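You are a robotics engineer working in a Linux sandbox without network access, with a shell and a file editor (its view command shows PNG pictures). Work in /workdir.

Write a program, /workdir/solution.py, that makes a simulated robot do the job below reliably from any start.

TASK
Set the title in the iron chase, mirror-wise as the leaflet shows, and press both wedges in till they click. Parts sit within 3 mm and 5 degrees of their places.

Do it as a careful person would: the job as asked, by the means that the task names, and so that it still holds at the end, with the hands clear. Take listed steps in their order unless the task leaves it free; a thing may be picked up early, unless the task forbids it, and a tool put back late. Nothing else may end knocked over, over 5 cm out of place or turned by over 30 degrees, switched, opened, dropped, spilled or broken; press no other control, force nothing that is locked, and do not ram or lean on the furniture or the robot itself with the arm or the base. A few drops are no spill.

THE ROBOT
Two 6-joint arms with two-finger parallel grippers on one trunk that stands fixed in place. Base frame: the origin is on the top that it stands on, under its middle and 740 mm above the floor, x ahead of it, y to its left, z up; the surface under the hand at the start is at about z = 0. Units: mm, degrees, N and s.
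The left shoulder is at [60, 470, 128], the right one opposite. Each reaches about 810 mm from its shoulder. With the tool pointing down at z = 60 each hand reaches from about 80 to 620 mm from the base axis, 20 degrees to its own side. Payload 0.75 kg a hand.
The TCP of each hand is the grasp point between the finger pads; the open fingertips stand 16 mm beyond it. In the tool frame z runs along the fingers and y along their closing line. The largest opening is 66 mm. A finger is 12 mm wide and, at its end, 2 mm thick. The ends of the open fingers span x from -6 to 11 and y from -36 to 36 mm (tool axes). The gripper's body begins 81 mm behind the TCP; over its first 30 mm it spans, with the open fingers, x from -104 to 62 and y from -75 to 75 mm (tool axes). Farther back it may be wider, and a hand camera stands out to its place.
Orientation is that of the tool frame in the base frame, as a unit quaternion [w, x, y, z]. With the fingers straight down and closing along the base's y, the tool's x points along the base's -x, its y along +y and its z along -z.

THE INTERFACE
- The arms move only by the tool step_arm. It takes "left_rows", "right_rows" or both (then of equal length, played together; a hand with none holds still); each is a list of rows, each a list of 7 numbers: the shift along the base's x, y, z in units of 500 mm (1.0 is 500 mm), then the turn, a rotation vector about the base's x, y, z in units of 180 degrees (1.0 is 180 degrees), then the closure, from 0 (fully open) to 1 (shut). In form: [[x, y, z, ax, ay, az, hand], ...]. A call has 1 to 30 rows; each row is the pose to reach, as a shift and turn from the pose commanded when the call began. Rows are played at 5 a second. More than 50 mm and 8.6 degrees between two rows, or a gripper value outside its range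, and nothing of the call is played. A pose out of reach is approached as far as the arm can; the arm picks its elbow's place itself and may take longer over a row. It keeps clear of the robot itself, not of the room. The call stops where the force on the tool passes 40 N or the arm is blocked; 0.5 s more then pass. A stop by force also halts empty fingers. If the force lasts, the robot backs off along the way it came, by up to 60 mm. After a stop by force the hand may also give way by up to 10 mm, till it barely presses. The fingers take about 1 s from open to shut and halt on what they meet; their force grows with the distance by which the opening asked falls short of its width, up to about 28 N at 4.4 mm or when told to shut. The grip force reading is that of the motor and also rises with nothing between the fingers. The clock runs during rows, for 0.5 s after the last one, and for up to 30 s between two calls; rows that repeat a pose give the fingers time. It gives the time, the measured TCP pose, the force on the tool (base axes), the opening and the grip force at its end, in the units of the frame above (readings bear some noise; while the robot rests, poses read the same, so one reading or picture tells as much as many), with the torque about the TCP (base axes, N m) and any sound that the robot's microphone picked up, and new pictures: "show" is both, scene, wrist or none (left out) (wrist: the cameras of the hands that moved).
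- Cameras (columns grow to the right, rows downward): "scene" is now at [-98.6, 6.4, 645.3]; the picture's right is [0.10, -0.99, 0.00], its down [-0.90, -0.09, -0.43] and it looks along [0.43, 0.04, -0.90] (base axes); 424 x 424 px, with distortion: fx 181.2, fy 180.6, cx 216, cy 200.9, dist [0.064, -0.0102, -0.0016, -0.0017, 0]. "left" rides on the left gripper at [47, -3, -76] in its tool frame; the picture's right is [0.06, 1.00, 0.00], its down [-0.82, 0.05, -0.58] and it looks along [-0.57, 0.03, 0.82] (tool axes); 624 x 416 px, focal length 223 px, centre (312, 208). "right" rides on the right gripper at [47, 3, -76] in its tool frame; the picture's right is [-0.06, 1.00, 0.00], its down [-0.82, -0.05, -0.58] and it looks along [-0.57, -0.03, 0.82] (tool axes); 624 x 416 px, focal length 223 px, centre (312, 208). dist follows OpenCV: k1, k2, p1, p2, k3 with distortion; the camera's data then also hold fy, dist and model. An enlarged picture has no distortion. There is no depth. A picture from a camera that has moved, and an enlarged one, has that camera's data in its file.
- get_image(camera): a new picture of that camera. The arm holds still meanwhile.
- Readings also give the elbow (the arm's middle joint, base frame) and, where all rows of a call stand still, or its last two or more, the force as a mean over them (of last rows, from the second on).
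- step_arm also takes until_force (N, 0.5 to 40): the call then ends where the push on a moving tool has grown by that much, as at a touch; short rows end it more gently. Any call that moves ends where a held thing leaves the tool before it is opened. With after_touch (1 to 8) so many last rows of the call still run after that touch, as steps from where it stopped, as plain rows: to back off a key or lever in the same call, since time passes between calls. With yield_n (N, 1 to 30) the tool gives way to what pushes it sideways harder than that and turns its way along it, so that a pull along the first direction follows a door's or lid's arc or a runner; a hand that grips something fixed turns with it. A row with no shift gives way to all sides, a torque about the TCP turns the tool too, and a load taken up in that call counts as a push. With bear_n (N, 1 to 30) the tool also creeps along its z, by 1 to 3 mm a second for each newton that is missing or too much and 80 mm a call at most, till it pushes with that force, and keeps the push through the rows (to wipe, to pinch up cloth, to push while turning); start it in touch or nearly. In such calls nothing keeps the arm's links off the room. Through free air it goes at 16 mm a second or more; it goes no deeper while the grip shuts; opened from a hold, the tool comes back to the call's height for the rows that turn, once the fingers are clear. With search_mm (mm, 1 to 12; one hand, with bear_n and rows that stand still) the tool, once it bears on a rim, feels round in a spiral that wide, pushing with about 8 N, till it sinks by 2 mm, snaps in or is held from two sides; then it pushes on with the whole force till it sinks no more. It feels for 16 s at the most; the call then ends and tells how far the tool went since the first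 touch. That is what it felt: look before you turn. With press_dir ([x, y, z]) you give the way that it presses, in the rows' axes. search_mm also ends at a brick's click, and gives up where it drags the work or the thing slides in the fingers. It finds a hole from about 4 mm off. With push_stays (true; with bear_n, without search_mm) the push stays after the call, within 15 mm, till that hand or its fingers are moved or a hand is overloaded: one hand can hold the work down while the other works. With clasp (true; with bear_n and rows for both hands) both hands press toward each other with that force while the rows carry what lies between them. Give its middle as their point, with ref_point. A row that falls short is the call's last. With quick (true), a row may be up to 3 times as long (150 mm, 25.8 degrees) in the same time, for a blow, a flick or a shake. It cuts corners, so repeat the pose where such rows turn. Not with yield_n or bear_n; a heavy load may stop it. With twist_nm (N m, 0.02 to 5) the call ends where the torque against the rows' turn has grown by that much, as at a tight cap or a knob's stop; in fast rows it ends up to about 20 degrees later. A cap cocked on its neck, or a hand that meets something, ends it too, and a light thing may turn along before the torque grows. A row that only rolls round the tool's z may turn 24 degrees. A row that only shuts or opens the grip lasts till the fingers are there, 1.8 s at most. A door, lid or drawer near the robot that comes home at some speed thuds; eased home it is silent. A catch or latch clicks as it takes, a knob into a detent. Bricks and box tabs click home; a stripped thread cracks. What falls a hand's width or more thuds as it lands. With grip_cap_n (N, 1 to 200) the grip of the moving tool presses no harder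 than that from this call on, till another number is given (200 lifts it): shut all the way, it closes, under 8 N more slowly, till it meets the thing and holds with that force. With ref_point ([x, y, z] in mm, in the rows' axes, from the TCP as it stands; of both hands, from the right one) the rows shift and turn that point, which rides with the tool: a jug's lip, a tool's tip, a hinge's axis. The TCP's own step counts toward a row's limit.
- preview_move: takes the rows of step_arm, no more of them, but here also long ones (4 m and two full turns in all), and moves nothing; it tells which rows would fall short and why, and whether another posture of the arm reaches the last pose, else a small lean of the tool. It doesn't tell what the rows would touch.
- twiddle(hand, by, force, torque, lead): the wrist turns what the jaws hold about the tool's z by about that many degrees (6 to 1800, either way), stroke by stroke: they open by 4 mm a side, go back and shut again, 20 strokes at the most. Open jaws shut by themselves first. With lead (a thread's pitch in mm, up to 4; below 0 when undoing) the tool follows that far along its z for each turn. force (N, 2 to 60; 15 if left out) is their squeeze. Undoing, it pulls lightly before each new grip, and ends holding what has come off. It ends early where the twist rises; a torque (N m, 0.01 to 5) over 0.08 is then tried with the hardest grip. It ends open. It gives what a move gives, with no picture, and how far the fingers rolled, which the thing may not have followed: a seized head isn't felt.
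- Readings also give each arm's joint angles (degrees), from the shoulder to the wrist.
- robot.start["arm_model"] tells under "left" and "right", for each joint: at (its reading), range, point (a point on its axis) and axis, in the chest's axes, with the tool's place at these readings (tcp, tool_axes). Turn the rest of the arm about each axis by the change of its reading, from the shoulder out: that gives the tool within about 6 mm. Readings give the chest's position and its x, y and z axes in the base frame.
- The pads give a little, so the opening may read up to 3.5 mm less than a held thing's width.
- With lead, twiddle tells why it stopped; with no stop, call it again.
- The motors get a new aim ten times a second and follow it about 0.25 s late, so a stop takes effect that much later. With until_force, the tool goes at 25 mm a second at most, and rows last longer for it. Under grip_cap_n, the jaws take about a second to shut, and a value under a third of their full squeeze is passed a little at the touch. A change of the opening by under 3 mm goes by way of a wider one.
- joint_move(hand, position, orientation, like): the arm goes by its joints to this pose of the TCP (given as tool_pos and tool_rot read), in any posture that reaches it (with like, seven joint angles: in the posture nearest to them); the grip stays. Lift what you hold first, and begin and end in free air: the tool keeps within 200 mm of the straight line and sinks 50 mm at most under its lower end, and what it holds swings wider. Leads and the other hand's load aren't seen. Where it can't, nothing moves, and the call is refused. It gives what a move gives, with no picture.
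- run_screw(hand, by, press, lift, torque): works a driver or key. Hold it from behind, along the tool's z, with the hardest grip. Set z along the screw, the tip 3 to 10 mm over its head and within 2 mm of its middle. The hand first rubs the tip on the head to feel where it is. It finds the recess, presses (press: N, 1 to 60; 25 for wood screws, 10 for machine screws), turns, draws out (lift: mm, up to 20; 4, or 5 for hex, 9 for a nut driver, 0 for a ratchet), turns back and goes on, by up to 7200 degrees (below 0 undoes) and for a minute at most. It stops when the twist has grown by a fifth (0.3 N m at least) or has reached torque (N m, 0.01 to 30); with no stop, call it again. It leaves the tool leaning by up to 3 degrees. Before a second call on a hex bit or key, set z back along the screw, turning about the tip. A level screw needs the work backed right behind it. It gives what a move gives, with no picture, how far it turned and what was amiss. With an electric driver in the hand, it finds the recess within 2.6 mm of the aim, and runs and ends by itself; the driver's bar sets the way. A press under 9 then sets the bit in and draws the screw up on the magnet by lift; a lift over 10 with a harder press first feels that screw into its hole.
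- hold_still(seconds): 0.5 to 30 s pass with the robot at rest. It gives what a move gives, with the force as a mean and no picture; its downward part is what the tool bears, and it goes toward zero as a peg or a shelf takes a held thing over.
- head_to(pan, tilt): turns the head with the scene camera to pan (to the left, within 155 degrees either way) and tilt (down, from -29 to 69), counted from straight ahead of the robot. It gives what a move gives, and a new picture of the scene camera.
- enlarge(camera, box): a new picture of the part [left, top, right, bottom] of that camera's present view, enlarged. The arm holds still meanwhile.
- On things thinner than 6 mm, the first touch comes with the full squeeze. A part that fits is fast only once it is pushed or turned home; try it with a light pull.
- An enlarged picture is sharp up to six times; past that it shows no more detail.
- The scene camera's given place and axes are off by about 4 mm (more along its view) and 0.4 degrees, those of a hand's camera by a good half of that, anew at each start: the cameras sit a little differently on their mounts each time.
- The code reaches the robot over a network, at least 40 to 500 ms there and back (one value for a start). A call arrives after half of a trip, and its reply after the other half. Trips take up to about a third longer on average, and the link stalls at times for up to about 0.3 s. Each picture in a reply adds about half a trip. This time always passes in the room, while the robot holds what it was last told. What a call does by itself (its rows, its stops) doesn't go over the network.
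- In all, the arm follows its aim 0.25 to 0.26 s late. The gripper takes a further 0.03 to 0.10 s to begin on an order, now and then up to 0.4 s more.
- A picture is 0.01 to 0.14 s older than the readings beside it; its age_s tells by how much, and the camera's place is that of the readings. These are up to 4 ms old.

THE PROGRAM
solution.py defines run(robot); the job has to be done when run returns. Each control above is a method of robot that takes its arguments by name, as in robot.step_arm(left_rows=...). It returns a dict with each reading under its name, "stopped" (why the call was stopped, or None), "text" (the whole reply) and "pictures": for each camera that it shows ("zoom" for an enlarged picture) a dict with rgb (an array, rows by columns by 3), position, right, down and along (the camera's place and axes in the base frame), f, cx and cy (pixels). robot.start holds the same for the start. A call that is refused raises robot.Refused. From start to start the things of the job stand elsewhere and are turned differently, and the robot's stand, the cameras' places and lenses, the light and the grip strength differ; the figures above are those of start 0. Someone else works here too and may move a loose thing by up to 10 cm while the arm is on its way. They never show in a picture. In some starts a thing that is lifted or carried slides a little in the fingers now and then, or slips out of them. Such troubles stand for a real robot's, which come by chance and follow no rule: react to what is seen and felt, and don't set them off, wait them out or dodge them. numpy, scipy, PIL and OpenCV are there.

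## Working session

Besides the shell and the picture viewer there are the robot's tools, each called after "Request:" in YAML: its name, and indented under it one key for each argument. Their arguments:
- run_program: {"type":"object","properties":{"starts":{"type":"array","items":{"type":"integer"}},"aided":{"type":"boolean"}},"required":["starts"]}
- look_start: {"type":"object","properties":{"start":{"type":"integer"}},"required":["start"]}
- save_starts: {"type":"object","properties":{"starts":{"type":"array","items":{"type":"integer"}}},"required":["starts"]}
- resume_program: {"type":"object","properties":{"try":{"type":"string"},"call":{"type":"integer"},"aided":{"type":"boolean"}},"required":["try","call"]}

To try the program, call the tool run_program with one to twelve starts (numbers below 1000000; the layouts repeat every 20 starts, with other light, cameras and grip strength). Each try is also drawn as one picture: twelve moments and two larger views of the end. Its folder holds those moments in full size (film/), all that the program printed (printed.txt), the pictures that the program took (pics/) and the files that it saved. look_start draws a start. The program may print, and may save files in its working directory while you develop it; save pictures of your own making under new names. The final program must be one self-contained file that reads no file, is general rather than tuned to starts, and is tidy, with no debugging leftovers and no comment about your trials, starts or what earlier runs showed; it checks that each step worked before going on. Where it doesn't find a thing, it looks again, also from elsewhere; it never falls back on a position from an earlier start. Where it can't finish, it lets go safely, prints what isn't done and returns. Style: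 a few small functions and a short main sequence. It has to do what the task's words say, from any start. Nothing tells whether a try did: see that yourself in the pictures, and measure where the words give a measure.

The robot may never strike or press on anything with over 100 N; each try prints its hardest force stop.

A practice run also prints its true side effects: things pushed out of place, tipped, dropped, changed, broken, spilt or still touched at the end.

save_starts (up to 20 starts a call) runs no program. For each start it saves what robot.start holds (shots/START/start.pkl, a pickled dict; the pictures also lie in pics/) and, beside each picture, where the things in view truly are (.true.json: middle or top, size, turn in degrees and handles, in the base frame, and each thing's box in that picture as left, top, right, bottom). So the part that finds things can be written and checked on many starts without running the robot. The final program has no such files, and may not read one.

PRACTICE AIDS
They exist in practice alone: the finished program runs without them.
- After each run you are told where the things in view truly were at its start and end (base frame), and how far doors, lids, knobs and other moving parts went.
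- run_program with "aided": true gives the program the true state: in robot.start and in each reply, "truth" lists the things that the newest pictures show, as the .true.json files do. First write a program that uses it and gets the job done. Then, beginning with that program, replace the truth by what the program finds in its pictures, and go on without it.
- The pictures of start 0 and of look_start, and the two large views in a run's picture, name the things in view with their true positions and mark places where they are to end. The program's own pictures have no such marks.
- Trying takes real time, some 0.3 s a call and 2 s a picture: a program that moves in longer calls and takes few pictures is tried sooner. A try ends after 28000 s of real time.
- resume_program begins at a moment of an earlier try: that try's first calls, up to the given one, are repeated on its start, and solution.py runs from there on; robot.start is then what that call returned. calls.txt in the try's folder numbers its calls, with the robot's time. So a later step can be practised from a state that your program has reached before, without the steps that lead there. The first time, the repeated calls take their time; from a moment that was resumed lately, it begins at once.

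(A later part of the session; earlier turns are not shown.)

```bash
cd /workdir && cat src/p3_find.py src/p4_arm.py
```

```text
# ---------------------------------------------------------------------------------------------
# Finding things with the scene camera

BENCH_X, BENCH_Y = np.arange(-40.0, 620), np.arange(-420.0, 520)
LEAFLET_SLOPE = 2.45
Found = namedtuple("Found", "kind pose score")


def bench_view(robot):
    """Six enlarged pictures, joined into one that looks straight down at one pixel to the mm."""
    wide = robot.head_to(pan=0, tilt=60)["pictures"]["scene"]
    grid = np.stack(np.meshgrid(BENCH_X, BENCH_Y, [0.0], indexing="ij"), -1)[:, :, 0]
    tone, weight = 0, 1e-6
    for v in (-0.13, 0.22):
        for u in (-0.52, -0.1, 0.32):
            box = (np.array([u, v, u, v]) + (-0.25, -0.25, 0.25, 0.25)) * wide["f"] + (wide["cx"], wide["cy"]) * 2
            tile = robot.enlarge(camera="scene", box=[round(b) for b in box])["pictures"]["zoom"]
            view = View(tones(tile["rgb"]), tile, camera_pose(tile))
            uv = view.project(grid)
            share = np.minimum(uv, len(view.tone) - 1 - uv).min(-1, keepdims=True).clip(0, 40)
            tone, weight = tone + share * view.at(uv), weight + share
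    eye = view.eye
    lens = dict(f=eye[2], cx=eye[1] - BENCH_Y[0] + 0.5, cy=eye[0] - BENCH_X[0] + 0.5)
    return View(np.float32(tone / weight), lens, pose(eye, np.column_stack([Y, X, -Z])))


def warm(tone):
    """1 where the tone is that of brass, wood or a wedge, 0 on the mat."""
    return np.clip((tone @ WARMTH - 0.08) / 0.14, 0, 1).astype(np.float32)


def foreign(tone):
    """1 where the tone is not that of the mat."""
    return np.clip((np.hypot(tone[..., 1], 0.5 * tone[..., 2]) - 0.05) / 0.06, 0, 1).astype(np.float32)


def turned_grid(reach, pitch, yaw):
    """A square grid's points, in the axes of a thing that is turned by yaw."""
    ticks = np.arange(-reach, reach + 1, pitch)
    return np.stack(np.meshgrid(ticks, ticks, indexing="ij"), -1) @ turn(Z * yaw)[:2, :2]


def contrast(inside, around):
    return (inside / inside.sum() - around / around.sum()).astype(np.float32)


def peak_of(scores):
    return scores.max(), np.array(np.unravel_index(scores.argmax(), scores.shape))


def find_chase(view):
    """The chase's pose: a slab of its size on the mat, with two red marks at one end."""
    xs, ys = np.arange(-100.0, 640, 3), np.arange(-440.0, 520, 3)
    tone = view.plan(pose(Z * CHASE[2]), xs, ys)
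    slab, red = foreign(tone), np.clip((tone[..., 1] - 0.5 * tone[..., 2] - 0.3) / 0.4, 0, 1)
    best = (-1, None)
    for yaw in range(0, 360, 4):
        local = turned_grid(120, 3, yaw)
        beyond = (np.abs(local) - CHASE[:2] / 2).max(-1)
        off_mark = np.min([(np.abs(local - (np.mean(MARK_X), row)) - (4, 8)).max(-1) for row in CHANNELS], 0)
        scores = cv2.matchTemplate(slab, contrast(beyond < 0, (beyond > 6) & (beyond < 18)), cv2.TM_CCORR)
        scores += 0.5 * cv2.matchTemplate(red, contrast(off_mark < 1, (off_mark > 3) & (off_mark < 6)), cv2.TM_CCORR)
        score, (i, j) = peak_of(scores)
        if score > best[0]:
            best = (score, flat(xs[i] + 120, ys[j] + 120, 0, yaw))
    fit = fit_edges(view, chase_edges, best[1], np.diag([2.5, 2.5, 0.5, 0.1, 0.1, 2]))
    if best[0] < 0.9:
        raise Trouble("the chase is not seen")
    return flat(*fit.pose[:2, 3], 0, yaw_of(fit.pose))


def match_outline(view, warmth, kind, spot):
    """The pose near spot in which a part's silhouette covers most warm pixels and leaves fewest."""
    best = Found(kind, None, -1)
    middle, reach = view.project(spot), max(kind.size) // 2
    patch = cv2.getRectSubPix(warmth, (97 + 2 * reach,) * 2, tuple(middle))
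    for yaw in range(0, 180, 5):
        T = flat(*spot, yaw)
        outline = np.float32(view.project(moved(T, corners(kind.size))) - middle + 48)
        inside = cv2.fillConvexPoly(np.zeros((97, 97), np.uint8), np.int32(cv2.convexHull(outline) * 8), 1, shift=3)
        around = cv2.dilate(inside, np.ones((9, 9))) - inside
        score, at = peak_of(cv2.matchTemplate(patch, contrast(inside, around), cv2.TM_CCORR))
        if score > best.score:
            best = Found(kind, shifted(T, np.r_[at - reach, 0] * (1 - spot[2] / view.eye[2])), score)
    return best


@cache
def face_patterns(kind):
    """A type's face at many yaws: the yaws, which pixels are face, and the glyph's pattern on them."""
    picture = np.zeros((161, 161), np.float32)
    for stroke in GLYPHS[kind]:
        cv2.polylines(picture, [np.int32(np.rint(np.array(stroke) * 4 + 80))], False, 1, round(4 * STROKE))
    picture = cv2.GaussianBlur(picture, (0, 0), 2.5)
    yaws = np.arange(0, 360 // len(kind.turns), 4)
    local = np.float32([turned_grid(20, 1, yaw).reshape(-1, 2) for yaw in yaws])
    face = np.float32((np.abs(local) < np.array(kind.size[:2]) / 2 - 1).all(-1))
    glyph = cv2.remap(picture, local * 4 + 80, None, cv2.INTER_LINEAR) * face
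    return yaws, face, unit(glyph - face * (glyph.sum(1) / face.sum(1))[:, None])


def match_glyph(view, kind, spot, reach=10):
    """The pose near spot in which a type's face correlates best with the picture."""
    yaws, face, glyph = face_patterns(kind)
    ticks = np.arange(-20.0 - reach, 21 + reach)
    light = view.plan(pose(spot + Z * (kind.size[2] / 2 + 0.8 * RELIEF)), ticks, ticks)[..., 0]
    patches = sliding_window_view(light, (41, 41)).reshape(-1, 41 * 41)
    spread = patches ** 2 @ face.T - (patches @ face.T) ** 2 / face.sum(1)
    score, (at, yaw) = peak_of(patches @ glyph.T / np.sqrt(spread.clip(1)))
    shift = np.array(divmod(at, 2 * reach + 1)) - reach
    return Found(kind, flat(*spot + np.r_[shift, 0], yaws[yaw]), score)


def shows_glyph(view, kind, T):
    """Whether the upright part at T has the face of its kind, the right way round."""
    if kind not in GLYPHS:
        return True
    found = match_glyph(view, kind, T[:3, 3], reach=3)
    return found.score > 0.55 and any(abs(wrap(yaw_of(inv(T) @ found.pose) - yaw)) < 20 for yaw in kind.turns)


def is_bare(view, spot, load):
    """Whether the mat shows round a spot, as far as the fingers and their load let it be seen."""
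    points = spot + [(x, y, 0) for x, y in product(range(-28, 29, 2), repeat=2) if np.hypot(x, y) < 29]
    return np.sum((view.at(view.project(points)[None])[0] @ REDNESS > 0.15) & view.sees(points, [load])) < 25


def colour_of(tone):
    """The colour of a patch of warm pixels."""
    _, redness, yellowness = np.median(tone, 0)
    if redness > min(0.38 + 0.3 * yellowness, 0.5):
        return "red" if redness - 0.5 * yellowness > 0.72 else "orange"
    return "yellow" if yellowness > 0.8 else "wood"


def find_parts(view, chase, wanted):
    """The likeliest parts on the mat outside the chase; wanted counts them by kind."""
    warmth = warm(view.tone)
    blob = cv2.GaussianBlur(warmth, (0, 0), 7) - cv2.GaussianBlur(foreign(view.tone), (0, 0), 24)
    found = []
    for i, j in np.argwhere((blob > 0.25) & (blob == maximum_filter(blob, 21))):
        spot = np.array([BENCH_X[i], BENCH_Y[j], 0])
        spot += (view.eye - spot) * 11 / view.eye[2]
        near = np.s_[max(i - 7, 0):i + 8, max(j - 7, 0):j + 8]
        if (np.abs(moved(inv(chase), spot)) < CHASE / 2 + 5)[:2].all() or warmth[near].mean() < 0.5:
            continue
        colour = colour_of(view.tone[near][warmth[near] > 0.5])
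        for kind in wanted:
            spot[2] = kind.size[2] / 2
            if kind in GLYPHS:
                found.append(match_glyph(view, kind, spot))
            elif kind.colour == colour:
                found.append(match_outline(view, warmth, kind, spot))
    parts = []
    for kind, T, score in sorted(found, key=lambda part: -part.score):
        apart = all(np.linalg.norm(gap(T, other.pose)[:2]) > 17 for other in parts)
        if score > 0.75 and apart and sum(other.kind == kind for other in parts) < wanted[kind]:
            parts.append(Part(kind, T))
    return parts


def slots(step):
    """The poses, in the chase's frame, in which a step's part looks right."""
    return [flat(step.x, step.y, FLOOR + step.kind.size[2] / 2, yaw) for yaw in step.kind.turns]


def find_set(view, chase, step):
    """A step's part, posed in the chase's frame, if it is seen in its slot."""
    kind, slot = step.kind, slots(step)[0]
    if kind in GLYPHS:
        found = match_glyph(view, kind, (chase @ slot)[:3, 3], reach=9)
        there = inv(chase) @ found.pose
        right = found.score > 0.75 and any((np.abs(gap(there, T)) < (8, 3, 1, 1, 1, 8)).all() for T in slots(step))
        return Part(kind, there) if right else None
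    xs, ys = (np.arange(4 - side / 2, side / 2 - 3) for side in kind.size[:2])
    top = view.plan(chase @ shifted(slot, Z * kind.size[2] / 2), xs, ys).reshape(-1, 3)
    filled = np.mean(top @ (WARMTH + 0.4 * LIGHT) > 0.2) > 0.85
    return Part(kind, slot) if filled and colour_of(top) == kind.colour else None


def cover(view, boxes, margin):
    """The pixels that (pose, size) boxes take up, with a margin in mm."""
    covered = np.zeros(view.tone.shape[:2], np.uint8)
    for T, size in boxes:
        outline = view.project(moved(T, corners(np.add(size, (2 * margin, 2 * margin, margin)))))
        cv2.fillConvexPoly(covered, np.int32(cv2.convexHull(np.float32(outline))), 1)
    return covered > 0


def find_strays(view, chase, boxes):
    """Where something with a part's colour lies that no box explains, likeliest place first."""
    marks = [(chase @ pose((np.mean(MARK_X), row, CHASE[2])), (8, 16, 0)) for row in CHANNELS]
    vivid = warm(view.tone) * (view.tone > (0, 0.5, 0.45)).any(-1) * ~cover(view, boxes[1:] + marks, 2)
    blob = cv2.GaussianBlur(vivid, (0, 0), 7) - cv2.GaussianBlur(foreign(view.tone) * ~cover(view, boxes, 3), (0, 0), 24)
    spots = []
    for i, j in sorted(np.argwhere((blob > 0.25) & (blob == maximum_filter(blob, 61))), key=lambda at: -blob[tuple(at)]):
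        near = np.s_[max(i - 35, 0):i + 36, max(j - 35, 0):j + 36]
        spot = np.r_[center_of_mass(blob[near] > 0.6 * blob[i, j]), 0] + (BENCH_X[near[0]][0], BENCH_Y[near[1]][0], 0)
        spots.append(spot + (view.eye - spot) * (25 if cover(view, boxes[:1], 0)[i, j] else 11) / view.eye[2])
    return spots


def outline_on_bench(points):
    return np.int32(cv2.convexHull(np.float32(points[:, 1::-1] - (BENCH_Y[0], BENCH_X[0]))))


def standing_heights(view, boxes):
    """How high things may stand on each mm of the bench, the (pose, size) boxes left out.
    Wide things at the back are the wall and the leaflets that lean on it. Any other thing is as
    high as the mat is hidden behind it, and tall only near its front."""
    patches = label((cv2.blur(foreign(view.tone), (5, 5)) < 0.6) | cover(view, boxes, 4))[0]
    hidden = (patches == 0) | (np.bincount(patches.ravel())[patches] < 1000)    # small green patches are not the mat
    shadow = View(np.uint8(hidden), view.lens, view.camera)
    above, below = ([shadow.plan(pose(Z * z), BENCH_X, BENCH_Y) for z in levels] for levels in (range(0, 200, 5), range(-45, 0, 5)))
    heights = np.minimum(5.0 * np.minimum.accumulate(above).sum(0), 95 - 55 * np.min(below, 0))
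    heights[:, :45] = 95 * (heights[:, :45] > 0)            # what these hide is off the map
    back = cv2.morphologyEx(np.min(above, 0) * (BENCH_X > 250)[:, None], cv2.MORPH_OPEN, np.ones((1, 71)))
    foot = len(back) - np.minimum.accumulate(back[::-1]).sum(0, int)
    wall = int(np.percentile(foot, 85))
    heights[np.arange(len(back))[:, None] > minimum_filter(foot, 31) - 4] = 0
    flank = maximum_filter(foot, 9) - minimum_filter(foot, 9) > 7
    foot = grey_opening(np.where(flank, wall, foot), 45)
    heights = heights.clip(min=LEAFLET_SLOPE * (np.arange(len(back))[:, None] - minimum_filter(foot, 21) + 2))
    heights[wall:] = 400
    return heights


# ---------------------------------------------------------------------------------------------
# How a fallen part lies, from several views of the hand's camera

def face_fit(view, kind, T):
    """How well the faces that show suit a part at T: a type's top is patterned, all else is plain."""
    half, eye, score = np.array(kind.size) / 2, moved(inv(T), view.eye), 0
    grid = np.array(list(product(np.linspace(-0.75, 0.75, 11), repeat=2)))
    plane = np.insert(grid, 2, 1, 1)
    for k, sign in product(range(3), (-1, 1)):
        light = view.at(view.project(moved(T, np.insert(grid, k, sign, 1) * half))[None])[0, :, 0]
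        rough = min(np.std(light - plane @ np.linalg.lstsq(plane, light)[0]), 0.25)
        facing = np.clip(2 * sign * unit(eye - sign * half)[k], 0, 1)
        score += facing * (3 * (rough - 0.15) if kind in GLYPHS and (k, sign) == (2, 1) else 0.04 - rough)
    return score


def guesses(kind, spot, on_chase):
    """(head start, pose, freedom) for the ways that a part may lie: on a face, or anyhow on the chase."""
    for axis, tip, yaw in product((X, Y), (0, 45, 90, 135, 180), range(0, 360, 30)):
        T = lying(kind, *spot[:2], yaw, tip * axis)
        if tip % 180 == 0 and (axis is Y or yaw >= 180) or tip == 180 and kind not in GLYPHS:
            continue
        if tip % 90 == 0:
            yield 0.05 + 0.03 * (tip == 0), T, np.diag([5, 5, 1, 0.7, 0.7, 10])
        if on_chase:
            yield 0, shifted(T, Z * (25 - T[2, 3])), np.diag([5, 5, 4, 10, 10, 10])


def fit_fallen(views, kind, trials, boxes):
    """The best of some guesses at a part's pose, each fitted to one view after the other, and its score."""
    for view in views:
        fitted = []
        for score, T, freedom in trials:
            fit = fit_edges(view, partial(part_edges, kind), T, freedom, boxes, retries=0)
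            fitted.append((score + (fit.closeness + face_fit(view, kind, fit.pose)) / len(views), fit.pose, freedom))
        trials = sorted(fitted, key=lambda trial: -trial[0])[:36]
    return Found(kind, trials[0][1], trials[0][0])


# ---------------------------------------------------------------------------------------------
# An arm: soft joints with friction, readings that are off, and a camera that tells by how much

JOINTS = [0, 1, 3, 4, 5, 6]
JOINT_DOUBT = np.array([0.7, 1, 1, 2, 2.5, 4])              # how far a joint may be from its reading
SAG = np.array([0, 0.14, 0.11, 0, 0, 0])                    # a command must lead its joint by this times its lever,
FRICTION = np.array([0.17, 0.7, 0.45, 0.15, 0.1, 0.28])     # and this much more the way that it moves
WIDEST, FINGERTIP = 66.0, np.array([2.5, 0, 16])
HAND_VIEW = [84, 0, 540, 304]                               # the fingers and what lies below them
SIDE_ROOM = {"left": 60, "right": 200}                      # for the upper arm: a wall stands at the left


def swing(q):
    """How far the top of the upper arm leans out to the robot's side at these joint angles."""
    return -300 * np.sin(np.radians(q[:2])).prod()


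class Ear:
    """Notes in which steps a wedge was heard to snap home, and not to pop out again."""

    def __init__(self):
        self.step, self.clicked = None, set()

    def listen(self, reply):
        for sound in re.findall("snap|pop", str(reply.get("heard"))):
            (self.clicked.add if sound == "snap" else self.clicked.discard)(self.step)


class Arm:
    def __init__(self, robot, side, ear):
        self.robot, self.side, self.ear = robot, side, ear
        model, chest = robot.start["arm_model"][side], np.array(robot.start["chest position"])
        self.at, self.limits = np.array(model["at"])[JOINTS], np.array(model["range"])[JOINTS]
        self.axes, self.pivots = unit(np.array(model["axis"])[JOINTS]), np.array(model["point"])[JOINTS] + chest
        self.home = pose(model["tcp"] + chest, Rotation.from_matrix(np.transpose(model["tool_axes"])).as_matrix())
        self.trim, self.looked_from = np.zeros(6), np.zeros(3)
        self.error, self.doubt = np.zeros(6), 1.0           # true minus read joints; share of JOINT_DOUBT
        self.closure, self.load = 0.0, None                 # load: the held Part, posed in the tool's frame
        self.read(robot.start)
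        self.camera = self.camera_mount(robot.start["pictures"][side])
        self.anchor()

    def camera_mount(self, picture):
        """The camera's pose in the tool's frame, corrected by where it sees the fingers."""
        view = View(tones(picture["rgb"]), picture, inv(self.tool) @ camera_pose(picture))
        fit = fit_edges(view, partial(finger_edges, self.opening), np.eye(4), np.diag([2.5, 2.5, 2.5, 0.2, 0.2, 0.2]), retries=0)
        return inv(fit.pose) @ view.camera if fit.support > 0.6 else view.camera

    def forward(self, q):
        """The tool's pose at joint angles q, and its twist for a degree of each joint."""
        T, axes, pivots = np.eye(4), [], []
        for rotation, axis, pivot in zip(turn(self.axes * (q - self.at)[:, None]), self.axes, self.pivots):
            axes.append(T[:3, :3] @ axis)
            pivots.append(moved(T, pivot))
            T = T @ pose(pivot - rotation @ pivot, rotation)
        T = T @ self.home
        return T, np.hstack([np.radians(np.cross(axes, T[:3, 3] - pivots)), axes])

    def joints(self, goal, q=None):
        """The joint angles for a tool pose, found from q on; None if it is out of reach."""
        fresh, q = q is None, self.at if q is None else q
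        for _ in range(20):
            T, twists = self.forward(q)
            step = np.linalg.solve(twists.T, gap(T, goal))
            q = q + step / max(1, np.abs(step[:5]).max() / 25)
            if np.abs(step).max() < 0.05:
                return wrap(q) if fresh else q
        return None

    def reaches(self, q):
        """Whether these joint angles keep away from the joints' ends, a straight elbow or wrist, and the wall."""
        return (q is not None and (np.abs(q - self.limits.mean(1)) < np.ptp(self.limits, axis=1) / 2 - 9).all()
                and q[2] > 28 and q[4] > 20 and swing(q) < SIDE_ROOM[self.side] - 15)

    def read(self, reply):
        w, *xyz = reply[self.side + "_tool_rot"]
        reading = pose(reply[self.side + "_tool_pos"], Rotation.from_quat([*xyz, w]).as_matrix())
        q = np.array(reply[self.side + "_joint angles"])[JOINTS]
        finer = self.joints(reading, q)
        self.q, self.opening = q if finer is None else finer, reply[self.side + "_grip_width"]
        self.ear.listen(reply)

    @property
    def tool(self):
        """Where the tool truly is, as far as known."""
        return self.forward(self.q + self.error)[0]

    def lead(self, q, way):
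        """The command that brings the joints to rest at q when they come that way."""
        return q + SAG * self.forward(q)[1][:, 2] + self.trim + way * FRICTION

    def commands(self, path):
        """The commands that lead the tool along a path of poses against sag and friction, and
        the way that each joint moves last."""
        q, way, commands = self.q, np.zeros(6), []
        for T in path:
            goal = self.joints(T, q + self.error)
            if goal is None:
                raise Trouble("a pose is out of reach")
            step = goal - self.error - q
            way, q = np.where(np.abs(step) > 0.04, (np.sign(step), q + step), (way, q))
            commands.append(self.lead(q, way))
        return commands, way

    def rows(self, poses):
        rows, last = [], np.zeros(3)
        for T in poses:
            shift, spin = gap(self.command, T).reshape(2, 3)
            last = min(spin, spin - 360 * unit(spin), key=lambda way: np.linalg.norm(way - last))
            rows.append([*shift / 500, *last / 180, self.closure])
        return {self.side + "_rows": rows}

    def objection(self, path):
        """Why the robot would not play this path, or None."""
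        try:
            commands = self.commands(path)[0]
        except Trouble as trouble:
            return str(trouble)
        if max(map(swing, commands)) > max(SIDE_ROOM[self.side], swing(self.q) + 5):
            return "the upper arm would swing out"
        poses = [self.forward(q)[0] for q in commands[::-(len(commands) // 30 + 1)][::-1]]
        text = self.robot.preview_move(**self.rows(poses))["text"]
        return text if "fall short" in text else None

    def play(self, poses, **options):
        poses = [T for a, b in zip([self.command] + poses, poses) for T in line(a, b, 48, 8.3)]
        for first in range(0, len(poses), 20):
            reply = self.robot.step_arm(**self.rows(poses[first:first + 20]), **options)
            self.command = poses[:first + 20][-1]
            self.read(reply)
            if reply["stopped"]:
                self.anchor()
                raise Trouble(f"the {self.side} arm was stopped")
        return reply

    def follow(self, path, touching=False):
        """Move along a path. In free air, learn the sag from where the joints stop."""
        if self.objection(path):
            raise Trouble(f"the {self.side} arm can't go there")
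        (commands, way), before = self.commands(path), self.q
        self.play([self.forward(q)[0] for q in commands + commands[-1:]])
        if not touching:
            share = min(0.25 + np.abs(self.q - before)[1:3].max() / 50, 0.7)
            self.trim += share * np.abs(way) * (commands[-1] - self.lead(self.q, way)).clip(-0.8, 0.8)

    def go(self, goal, step=10.0, touching=False):
        self.follow(line(self.tool, goal, step, step / 4), touching)

    def is_at(self, goal, slack):
        """Whether the tool is within slack mm of a pose, and about as near in degrees."""
        return (np.abs(gap(self.tool, goal)) < slack * np.array([1, 1, 1.5, 1, 1, 0.8])).all()

    def settle(self, goal, slack):
        for _ in range(4):
            if not self.is_at(goal, slack):
                self.go(goal)

    def grip(self, opening):
        self.closure = float(np.clip(1 - opening / WIDEST, 0, 1))
        self.play([self.command] * 2)

    def anchor(self):
        """Make the command known again, after a stop or at the start, by giving it in full."""
        self.command = self.forward(self.lead(self.q, 0))[0]
        *xyz, w = Rotation.from_matrix(self.command[:3, :3]).as_quat()
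        self.read(self.robot.joint_move(hand=self.side, position=list(self.command[:3, 3]), orientation=[w, *xyz]))

    def look(self):
        picture = self.robot.enlarge(camera=self.side, box=HAND_VIEW)["pictures"]["zoom"]
        return View(tones(picture["rgb"]), picture, self.tool @ self.camera, self.tool, self.opening)

    def locate(self, view, edges, start, boxes, first):
        """Fit a thing on the bench in the hand's view, which also tells the joints' errors. Gives
        its pose, or None. first: whether the last look was at something else."""
        way = np.linalg.norm(view.tool[:3, 3] - self.looked_from)
        doubt = JOINT_DOUBT * (self.doubt if first else 0.1 + way / 600)
        twists = -self.forward(self.q + self.error)[1] * doubt[:, None]
        twists[:, :3] += np.cross(np.radians(twists[:, 3:]), start[:3, 3] - view.tool[:3, 3])
        own = np.diag([3, 3, 1, 0.2, 0.2, 2.5] if first else [0.6, 0.6, 0.4, 0.1, 0.1, 0.4])
        fit = fit_edges(view, edges, start, np.vstack([twists, own]), boxes)
        if fit.support < (0.55 if first else 0.4) or first and fit.doubt.max() > 2.5:
            return None
        self.error += fit.used[:6] * doubt
        self.looked_from = view.tool[:3, 3]
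        if edges is chase_edges:                            # only a thing that large tells all six errors
            self.doubt = 0.45
        found = self.tool @ inv(view.tool) @ fit.pose
        view.tool, view.camera = self.tool, self.tool @ self.camera
        return found

    def check_load(self, view):
        """Measure how the held part sits in the fingers: as before, slid, or turned square to them.
        False if it is not seen."""
        kind, held = self.load
        skew = (np.degrees(np.arctan2(held[1, 1], held[1, 0])) + 45) % 90 - 45
        narrow, wide, square = [1, 0.6, 1, 0.4, 2, 0.4], [5, 0.5, 5, 0.4, 10, 4], held @ flat(0, 0, 0, skew)
        for start, doubts, enough in ((held, narrow, 0.7), (held, wide, 0.85), (square, wide, 0.85), (held, narrow, 0.45)):
            fit = fit_edges(view, partial(part_edges, kind), view.tool @ start, freedoms(doubts, view.tool), retries=0)
            if fit.support > enough and np.abs(fit.used).max() < 4:
                self.load = Part(kind, inv(view.tool) @ fit.pose)
                return True
        return False
```

```bash
cd /workdir && cat src/p5_plan.py
```

```text
# ---------------------------------------------------------------------------------------------
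# The bench, and ways across it

HOVER = 45.0                                                # over a part, to look and to carry
MAST, MAST_RADIUS = (-15, 0), 28
MARGINS = (8, 5, 2, -3)                                     # round standing things, whose map errs on the wide side


def hand_points(opening):
    """Points on the outside of the fingers, the gripper's body and the wrist, in the tool's frame."""
    fingers = [(2.5 + x * wide, side * (opening / 2 + thick * out), z) for x in (-1, 1) for side in (-1, 1) for out in (0, 1)
               for z, wide, thick in ((16, 7, 2), (10, 8, 4), (3, 9, 7), (-10, 12, 12), (-24, 17, 17), (-42, 24, 24), (-54, 27, 26))]
    rail = product((-24, 0, 24), np.linspace(-75, 75, 13), (-72, -100))
    camera = product((38, 52, 66), (-15, 0, 15), (-73, -95))
    housing = product(np.linspace(-104, -30, 6), (-24, 0, 24), (-98, -140))
    wrist = product((-33, 33), (-33, 33), (-140, -180, -230))
    return np.array([*fingers, *rail, *camera, *housing, *wrist])


def disc(middle, radius):
    return np.hypot(*np.meshgrid(BENCH_Y - middle[1], BENCH_X - middle[0])) < radius


def grown(heights, margin):
    brush = cv2.getStructuringElement(cv2.MORPH_ELLIPSE, (2 * abs(margin) + 1,) * 2)
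    return (cv2.dilate if margin > 0 else cv2.erode)(np.float32(heights), brush)


class Bench:
    """Where the chase and the parts are, and what stands around them."""

    def __init__(self, view):
        self.chase = find_chase(view)
        self.set = {step: part for step in STEPS if (part := find_set(view, self.chase, step))}
        self.loose = find_parts(view, self.chase, Counter(step.kind for step in STEPS if step not in self.set))
        self.strays = find_strays(view, self.chase, self.boxes())
        self.standing, self.margin = standing_heights(view, self.boxes()), MARGINS[0]
        self.standing[disc(MAST, MAST_RADIUS)] = 400

    def set_boxes(self):
        return [(self.chase @ part.pose, part.kind.size) for part in self.set.values()]

    def boxes(self, without=None):
        loose = [(part.pose, part.kind.size) for part in self.loose if part is not without]
        return [(self.chase @ pose(Z * CHASE[2] / 2), CHASE)] + self.set_boxes() + loose

    def heights(self, without=None):
        """How high things stand on each mm of the bench."""
        heights = grown(self.standing, self.margin)
        for T, size in self.boxes(without):
            points = moved(T, corners(np.add(size, (5, 5, 0 if size is CHASE else 2 * RELIEF))))
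            inside = cv2.fillConvexPoly(np.zeros(heights.shape, np.uint8), outline_on_bench(points), 1) > 0
            heights[inside] = heights[inside].clip(min=points[:, 2].max())
        return heights


def clearance(heights, points):
    """How far the lowest of the points lies above what stands under it."""
    i, j = np.rint(points[:, :2] - (BENCH_X[0], BENCH_Y[0])).astype(int).clip(0, np.array(heights.shape) - 1).T
    return (points[:, 2] - heights[i, j]).min()


def lean_of(tool):
    return 180 - tilt_of(tool)


def straightened(tool):
    """A tool pose with the fingers turned straight down, if they lean far."""
    return tool if lean_of(tool) < 38 else nudged(tool, np.r_[0, 0, 0, unit(np.cross(Z, tool[:3, 2])) * lean_of(tool)])


def ways(arm, start, goal, levels=(0, 25, 50, 80, 120), middles=(None, 230, 290, 170, 340)):
    """Paths between two tool poses: low before high, straight before round by the bench's middle."""
    begin, end = arm.joints(straightened(start), arm.q), arm.joints(straightened(goal))
    if begin is None or end is None:
        return
    spin = (end - begin)[[0, 5]] @ arm.axes[[0, 5], 2]
    for level, *xs in sorted(product(levels, middles, middles), key=lambda way: way[0] + 60 * (way[1] != way[2])):
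        z = min(start[2, 3], goal[2, 3]) + level
        first, last = (shifted(T, Z * max(z - T[2, 3], 0)) for T in (start, goal))
        out, back = (straightened(T if x is None else shifted(T, X * (x - T[0, 3]))) for T, x in zip((first, last), xs))
        legs = ((start, first, 0), (first, out, 0), (out, back, spin), (back, last, 0), (last, goal, 0))
        yield [T for a, b, turning in legs if turning or not np.allclose(a, b) for T in line(a, b, spin=turning) + [b]]


def travel(arm, bench, goal):
    """Take the hand and its load to a pose by a clear way, which keeps wider off things in between."""
    start, points, near = arm.tool, hand_points(arm.opening), bench.heights()
    far = grown(near, 14)
    if arm.load:
        points = np.vstack([points, moved(arm.load.pose, corners(arm.load.kind.size))])
    needed = min(12, *(clearance(near, moved(T, points)) - 3 for T in (start, goal)))

    def clear(T):
        between = min(np.linalg.norm((T - end)[:2, 3]) for end in (start, goal)) > 30
        return clearance(far if between else near, moved(T, points)) >= needed

    for path in ways(arm, start, goal):
        if all(clear(T) for a, b in zip([start] + path, path) for T in line(a, b, 10, 3)) and not arm.objection(path):
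            return arm.follow(path)
    raise Trouble(f"no clear way for the {arm.side} arm")


# ---------------------------------------------------------------------------------------------
# Choosing a grip

GRIP_DEPTH = 8.5                                            # fingertips under a part's top
# The hand's yaw and lean in the part's frame; for a fallen part, how far the fingertips stay back from its middle.
Grip = namedtuple("Grip", "arm kind yaw lean back", defaults=[None])


def hold_of(grip):
    """The tool's pose in the part's frame."""
    rotation = turn(Z * grip.yaw) @ turn(Y * grip.lean) @ DOWN
    if grip.back is not None:
        return pose(rotation=rotation) @ pose(-FINGERTIP - Z * grip.back)
    height = grip.kind.size[2] / 2 - GRIP_DEPTH + 0.1 * abs(grip.lean)
    return pose(Z * height, rotation) @ pose(-FINGERTIP - X * 0.1 * grip.lean)


def skew_of(grip):
    return abs((grip.yaw + 45) % 90 - 45)


def width_of(grip):
    return grip.kind.size[1 - round(grip.yaw / 90) % 2]


def opening_for(grip):
    return width_of(grip) + 13 + 0.4 * skew_of(grip)


def oddness(grip):
    return abs(grip.lean) + skew_of(grip)


def strain(grip, at):
    """A cost for holding a part there: an odd grip, a long reach, a wrist far round."""
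    q = grip.arm.joints(at @ hold_of(grip))
    return oddness(grip) + max(55 - q[2], 0) / 3 + max(abs(q[5]) - 120, 0) / 10


def has_room(arm, heights, tool, opening):
    """Whether the arm reaches a pose from above, and the things around leave the hand room."""
    return (opening <= WIDEST and clearance(heights, moved(tool, hand_points(opening))) > 2
            and all(arm.reaches(arm.joints(shifted(tool, Z * lift))) for lift in (0, HOVER + 10)))


def can_hold(grip, heights, at):
    return has_room(grip.arm, heights, at @ hold_of(grip), opening_for(grip))


def may_go(arm, tool, margin):
    """Whether the robot's own body leaves the hand room at a pose; the other arm will make way."""
    tool = shifted(tool, -margin * unit(tool[:3, 3]))
    paths = ways(arm, arm.tool, shifted(tool, Z * HOVER), [0], [230, 320])
    return any(not why or "other arm" in why for why in (arm.objection(path + [tool]) for path in paths))


def may_hold(grip, at, margin=5):
    return may_go(grip.arm, at @ hold_of(grip), margin)


def free_spots(heights, kind, tip=0 * X):
    """Poses on the open bench, roomy ones near its middle first."""
    room = cv2.distanceTransform(np.uint8(heights == 0), cv2.DIST_L2, 5)
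    spots = {(x, y): room[int(x - BENCH_X[0]), int(y - BENCH_Y[0])] for x in range(120, 380, 20) for y in range(-200, 201, 20)}
    for x, y in sorted(spots, key=lambda spot: np.hypot(spot[0] - 200, spot[1]) / 8 - min(spots[spot], 50)):
        if spots[x, y] > max(kind.size) / 2 + 14:
            yield from (lying(kind, x, y, yaw, tip) for yaw in range(0, 360, 45))


def tip_for(hold):
    """The way nearest to upright that a part held like this can be laid on the bench."""
    return next(tip for tip in (0 * X, 90 * X, -90 * X, 90 * Y, -90 * Y, 180 * X) if lean_of(turn(tip) @ hold[:3, :3]) < 56)


def resting_place(arm, heights, kind, hold, opening):
    """A pose on the open bench where an arm can lay down a part that it holds like this, or None."""
    spots = (spot for spot in free_spots(heights, kind, tip_for(hold)) if has_room(arm, heights, spot @ hold, opening))
    return next((spot for spot in islice(spots, 60) if may_go(arm, spot @ hold, 20)), None)


def square_grips(arms, kind):
    return [Grip(*way) for way in product(arms, [kind], (0, 90, 180, 270), (0, 12, -12, 24, -24))]


def setting_grips(arms, bench, step, failed):
    """(cost, grip, slot) for the grips across the channel that have room at a step's slot, best first."""
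    standing = grown(bench.standing, bench.margin)
    return sorted(((strain(grip, bench.chase @ slot) + 10 * failed[grip], grip, slot)
                   for grip, slot in product(square_grips(arms, step.kind), slots(step))
                   if abs((slot @ hold_of(grip))[1, 1]) > 0.9 and can_hold(grip, standing, bench.chase @ slot)),
                  key=lambda way: way[0])


def plan(arms, bench, part, step, failed):
    """How to move a part: (grip, slot, None), or (grip, None, spot) where it has to be put down
    on a spot from which another grip takes it to its slot. failed counts grips that went wrong."""
    heights, sets = bench.heights(without=part), setting_grips(arms, bench, step, failed)
    takes = {grip: strain(grip, part.pose) for grip in square_grips(arms, part.kind) if can_hold(grip, heights, part.pose)}
    for cost, grip, slot in sorted(sets, key=lambda way: way[0] + takes.get(way[1], 0)):
        if cost + takes.get(grip, 99) < 55 and may_hold(grip, part.pose) and may_hold(grip, bench.chase @ slot):
            return grip, slot, None
    second = next((grip for _, grip, slot in sets if may_hold(grip, bench.chase @ slot)), None)
    every = [Grip(*way) for way in product(arms, [part.kind], range(0, 360, 5), range(-36, 37, 6))]
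    for first in sorted(every, key=lambda grip: takes.get(grip, 10 + oddness(grip)) + 10 * failed[grip]):
        if second and can_hold(first, heights, part.pose) and may_hold(first, part.pose):
            for spot in free_spots(heights, part.kind):
                if all(can_hold(grip, heights, spot) and strain(grip, spot) < oddness(grip) + 5 for grip in (first, second)):
                    if may_hold(first, spot, 20) and may_hold(second, spot, 20):
                        return first, None, spot
    return None


def choose(arms, bench, step, failed):
    """A part for a step and the plan for it, with the widest margin that allows one."""
    parts = [part for part in reversed(bench.loose) if part.kind == step.kind]
    if not parts:
        raise Trouble(f"the {step.kind.name} is not seen")
    for bench.margin, part in product(MARGINS, parts):
        if way := plan(arms, bench, part, step, failed):
            return part, *way
    raise Trouble(f"no way to bring the {step.kind.name} to its place")


def plan_rescue(arms, bench, part, failed):
    """A grip on a fallen part, and a spot where that grip lays it down as nearly upright as can be."""
    def cost(grip):
        hold, tip = hold_of(grip), tip_for(hold_of(grip))
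        leans = lean_of(part.pose @ hold) + lean_of(turn(tip) @ hold[:3, :3])
        return np.linalg.norm(tip) + 0.3 * leans + 3 * grip.back + 30 * failed[grip]

    grips = [Grip(*way) for way in product(arms, [part.kind], (0, 90, 180, 270), range(-180, 180, 15), (-4, 0, 3, 6))]
    grips = sorted((grip for grip in grips if lean_of(part.pose @ hold_of(grip)) < 50), key=cost)
    for bench.margin in MARGINS:
        heights = bench.heights(without=part)
        for grip in grips:
            if can_hold(grip, heights, part.pose) and may_hold(grip, part.pose):
                spot = resting_place(grip.arm, heights, part.kind, hold_of(grip), opening_for(grip))
                if spot is not None:
                    return grip, spot
    raise Trouble(f"no way to take up the fallen {part.kind.name}")
```

```bash
cd /workdir && cat src/p6_job.py
```

```text
# ---------------------------------------------------------------------------------------------
# The steps

def park_pose(arm):
    return pose((270, np.sign(arm.pivots[0, 1]) * 440, 240), DOWN)


def park(arm, bench):
    if bench is None:
        arm.follow(line(arm.tool, park_pose(arm)))
    elif not arm.is_at(park_pose(arm), 20):
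        travel(arm, bench, park_pose(arm))


def see_part(arm, bench, view, part, first):
    """Where a loose part is, by the hand's camera."""
    found = arm.locate(view, partial(part_edges, part.kind), part.pose, bench.boxes(), first)
    if found is None:
        raise Trouble(f"the {part.kind.name} is not where it was")
    return Part(part.kind, nudged(part.pose, gap(part.pose, found) * (1, 1, 1, 0, 0, 1)))


def see_load(arm, view):
    if arm.opening < 5 or not arm.check_load(view):
        raise Trouble(f"the {arm.load.kind.name} is not seen in the fingers")


def see_chase(arm, bench, first):
    """Measure the chase by the hand's camera; at the first look, the part in the fingers too."""
    view, boxes = arm.look(), bench.set_boxes()
    if arm.load:
        if first:
            see_load(arm, view)
        boxes.append((view.tool @ arm.load.pose, arm.load.kind.size))
    start = flat(*bench.chase[:2, 3], 0, yaw_of(bench.chase)) if first else bench.chase
    found = arm.locate(view, chase_edges, start, boxes, first)
    if found is None:
        raise Trouble("the chase is not where it was")
    bench.chase = found
    return view


def pick(bench, part, grip):
    arm, hold = grip.arm, hold_of(grip)
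    arm.grip(opening_for(grip))
    travel(arm, bench, shifted(part.pose @ hold, Z * HOVER))
    bench.loose = [other for other in bench.loose if other is not part]
    view = arm.look()
    part = see_part(arm, bench, view, part, first=True)
    if grip.back is None and not shows_glyph(view, *part):
        raise Trouble(f"the {part.kind.name} is not where it was")
    arm.settle(shifted(part.pose @ hold, Z * 22), slack=2)
    arm.go(part.pose @ hold)
    part = see_part(arm, bench, arm.look(), part, first=False)
    arm.settle(part.pose @ hold, slack=1.3)
    arm.grip(0)
    if not width_of(grip) - 4 < arm.opening < opening_for(grip) - 8:
        raise Trouble(f"the fingers missed the {part.kind.name}")
    held = inv(arm.tool) @ part.pose
    arm.load = Part(part.kind, nudged(held, gap(held, inv(hold)) * (0, 1, 0, 1, 0, 1)))
    arm.go(shifted(part.pose @ hold, Z * HOVER))
    see_load(arm, arm.look())


def let_go(arm):
    """Open the fingers a little and rise; gives the part that was held, where it now stands."""
    part = Part(arm.load.kind, arm.tool @ arm.load.pose)
    arm.grip(arm.opening + 9)
    arm.load = None
    arm.go(shifted(arm.tool, Z * 35))
    return part


def lookout(arm, bench, tool, aside):
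    """A pose over a tool pose, and as far toward aside as there is room."""
    heights = bench.heights()
    for share in (1, 0.7, 0.4, 0):
        over = shifted(tool, Z * HOVER + share * aside)
        if arm.reaches(arm.joints(over)) and clearance(heights, moved(over, hand_points(arm.opening))) > 15:
            break
    return over


def chase_lookout(arm, bench, slot, hold):
    """A tool pose on the way to a slot from which the camera sees much of the chase."""
    facing = np.sign((slot @ hold)[0, 0])
    return lookout(arm, bench, bench.chase @ slot @ hold, bench.chase[:3, 0] * facing * max(40 - facing * slot[0, 3], 0))


def put_down(arm, bench, spot):
    """Lay the held part on the bench, if the mat is seen to be bare there."""
    tool = spot @ inv(arm.load.pose)
    travel(arm, bench, lookout(arm, bench, tool, -40 * tool[:3, 0] * (1, 1, 0)))
    view = arm.look()
    arm.check_load(view)
    if not is_bare(view, spot[:3, 3] * (1, 1, 0), (view.tool @ arm.load.pose, np.add(arm.load.kind.size, 2))):
        bench.standing[disc(spot[:2, 3], 50)] += 30
        raise Trouble("something has come to lie in the way")
    arm.go(shifted(spot, Z * 30) @ inv(arm.load.pose))
    arm.go(shifted(spot, -Z * 5) @ inv(arm.load.pose), touching=True)
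    kind, T = let_go(arm)
    bench.loose.append(Part(kind, nudged(spot, gap(spot, T) * (1, 1, 0, 0, 0, 1))))


def stands_upright(arm, bench, part):
    """Whether a part that was just let go in the chase stands there, and has no end perched on a rim."""
    view = see_chase(arm, bench, first=False)
    freedom = freedoms([2, 0.7, 1.5, 4, 5, 2], bench.chase)
    fit = fit_edges(view, partial(part_edges, part.kind), part.pose, freedom, bench.boxes(), retries=0)
    if fit.support < 0.4:
        raise Trouble(f"the {part.kind.name} is not seen in its channel")
    return np.abs((inv(bench.chase) @ fit.pose)[2, :2] * part.kind.size[:2]).max() < 6.5


def insert(arm, bench, step, slot):
    """Lower the held part past its neighbour, close up the row just over the channel, and set it in."""
    def aim(aside, up):
        return bench.chase @ shifted(slot, (aside, 0, up)) @ inv(arm.load.pose)

    for attempt in range(4):
        travel(arm, bench, chase_lookout(arm, bench, slot, inv(arm.load.pose)))
        see_chase(arm, bench, first=True)
        arm.settle(aim(8 + 3 * attempt, 33), slack=2)
        arm.go(aim(8 + 3 * attempt, 15), step=6)
        see_chase(arm, bench, first=False)
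        arm.go(aim(0.7 * attempt, 15), step=4, touching=True)
        arm.settle(aim(0.7 * attempt, 15), slack=1)
        arm.go(aim(0.7 * attempt, -3 - attempt), step=4, touching=True)
        see_chase(arm, bench, first=False)
        if gap(aim(0, 0), arm.tool)[2] < (8 if step.kind in WEDGES else 6.5):
            load, gripped = arm.load, arm.tool
            part = let_go(arm)
            if step.kind in WEDGES or stands_upright(arm, bench, part):
                bench.set[step] = Part(step.kind, slot)
                return
            arm.go(gripped, touching=True)
            arm.grip(0)
            arm.load = load
        arm.go(shifted(arm.tool, Z * HOVER), step=6)
    raise Trouble(f"the {step.kind.name} does not go into its channel")


def make_way(arms, bench, arm):
    for other in arms:
        if other is not arm:
            park(other, bench)


def set_part(arms, bench, step, failed):
    """Bring a step's part into its slot, by way of a spot on the bench if need be."""
    for _ in range(3):
        part, grip, slot, spot = choose(arms, bench, step, failed)
        make_way(arms, bench, grip.arm)
        failed[grip] += 1
        pick(bench, part, grip)
        if spot is None:
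            insert(grip.arm, bench, step, slot)
        else:
            put_down(grip.arm, bench, spot)
        failed[grip] -= 1
        if step in bench.set:
            return
    raise Trouble(f"the {step.kind.name} can't be turned the right way")


def examine(arms, bench, kind, spot):
    """How a part near a spot lies, from slanting views all round; None if there is no such part."""
    heights = bench.heights()
    tools = [flat(*spot, yaw) @ pose((-65, 0, 50), DOWN) for yaw in range(0, 360, 72)]
    takes = {arm: [T for T in tools if has_room(arm, heights, T, WIDEST) and may_go(arm, T, 15)] for arm in arms}
    arm, views = max(arms, key=lambda arm: len(takes[arm])), []
    if len(takes[arm]) < 2:
        return None
    make_way(arms, bench, arm)
    arm.grip(WIDEST)
    for tool in sorted(takes[arm], key=lambda T: arm.joints(T)[5]):
        travel(arm, bench, tool)
        views.append(arm.look())
    on_chase = (np.abs(moved(inv(bench.chase), spot)) < CHASE / 2 + 15)[:2].all()
    boxes = [(shifted(bench.chase, Z * 4), CHASE)] + bench.set_boxes()
    found = fit_fallen(views, kind, list(guesses(kind, spot, on_chase)), boxes)
    return Part(kind, found.pose) if found.score > 0.4 else None


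def rescue(arms, bench, kind, failed, doubted):
    """Search for a missing part, and look closely at doubted ones whose top can't be told from afar.
    One that has fallen is laid on the open bench, nearer to upright. Gives whether that was done."""
    seen = [part for part in bench.loose if part.kind == kind]
    missing = len(seen) < sum(step.kind == kind and step not in bench.set for step in STEPS)
    places = [(None, spot) for spot in bench.strays[:5] if missing]
    places += [(known, known.pose[:3, 3]) for known in seen if doubted and kind not in GLYPHS]
    for known, spot in places:
        part = examine(arms, bench, kind, spot)
        if part and (known is None or tilt_of(part.pose) > 20):
            bench.loose = [other for other in bench.loose if other is not known] + [part]
            bench.standing[disc(spot, max(kind.size) / 2 + 16)] = 0
            grip, place = plan_rescue(arms, bench, part, failed)
            make_way(arms, bench, grip.arm)
            failed[grip] += 1
            pick(bench, part, grip)
            put_down(grip.arm, bench, place)
            failed[grip] -= 1
            return True
    return False


def press(arms, bench, step, failed):
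    """Press a wedge that stands in its slot down with the shut fingertips, harder and harder, till it clicks."""
    for _, grip, slot in setting_grips(arms, bench, step, failed):
        if may_hold(grip, bench.chase @ slot):
            break
    else:
        raise Trouble(f"no way to press the {step.kind.name}")
    arm, touch = grip.arm, shifted(hold_of(grip), Z * GRIP_DEPTH)
    make_way(arms, bench, arm)
    failed[grip] += 1
    arm.grip(opening_for(grip))
    travel(arm, bench, chase_lookout(arm, bench, slot, hold_of(grip)))
    see_chase(arm, bench, first=True)
    arm.go(bench.chase @ shifted(slot, Z * 10) @ touch)
    see_chase(arm, bench, first=False)
    arm.grip(0)
    for depth in (8, 14, 20, 26, 32):
        if step not in arm.ear.clicked:
            arm.settle(bench.chase @ shifted(slot, Z * 8) @ touch, slack=1.3)
            arm.go(bench.chase @ shifted(slot, -Z * depth) @ touch, step=4, touching=True)
    arm.go(bench.chase @ shifted(slot, Z * 30) @ touch)
    if step not in arm.ear.clicked:
        raise Trouble(f"the {step.kind.name} does not click")


def clear_hand(arm, bench):
    """Rise, put down what is still held, and go to the side."""
    if arm.load and arm.opening < 5:
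        arm.load = None
    if arm.tool[2, 3] < 60:
        if arm.load is None:
            arm.grip(arm.opening + 9)
        arm.go(shifted(arm.tool, Z * (75 - arm.tool[2, 3])))
    if arm.load:
        spot = resting_place(arm, bench.heights(), arm.load.kind, inv(arm.load.pose), arm.opening + 9)
        if spot is None:
            raise Trouble(f"no place to put down the {arm.load.kind.name}")
        put_down(arm, bench, spot)
    park(arm, bench)


def undone(bench, ear):
    return [step for step in STEPS if not bench or step not in bench.set or step.kind in WEDGES and step not in ear.clicked]


def work(arms, bench, ear, failed, setbacks):
    """Do the steps that are left, in their order, until a fresh look at the bench is due."""
    for step in undone(bench, ear):
        ear.step = step
        if any(wedge.y == step.y for wedge in ear.clicked):
            continue                                        # that row is locked
        if step not in bench.set:
            if rescue(arms, bench, step.kind, failed, doubted=step in setbacks):
                return
            set_part(arms, bench, step, failed)
        if step in undone(bench, ear):
            press(arms, bench, step, failed)


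def run(robot):
    ear, bench, failed, setbacks = Ear(), None, Counter(), Counter()
    arms = [Arm(robot, side, ear) for side in ("left", "right")]
    while max(setbacks.values(), default=0) < 12:
        try:
            for arm in arms:
                clear_hand(arm, bench)
            bench = Bench(bench_view(robot))
            if not undone(bench, ear):
                print("The title is set, and both wedges have clicked.")
                return
            work(arms, bench, ear, failed, setbacks)
        except (Trouble, robot.Refused) as trouble:
            print("Looking again:", trouble)
        setbacks[ear.step] += 1
    for arm in arms:
        with suppress(Trouble, robot.Refused):
            clear_hand(arm, bench)
    print("Not done:", ", ".join(step.kind.name for step in undone(bench, ear)))
```

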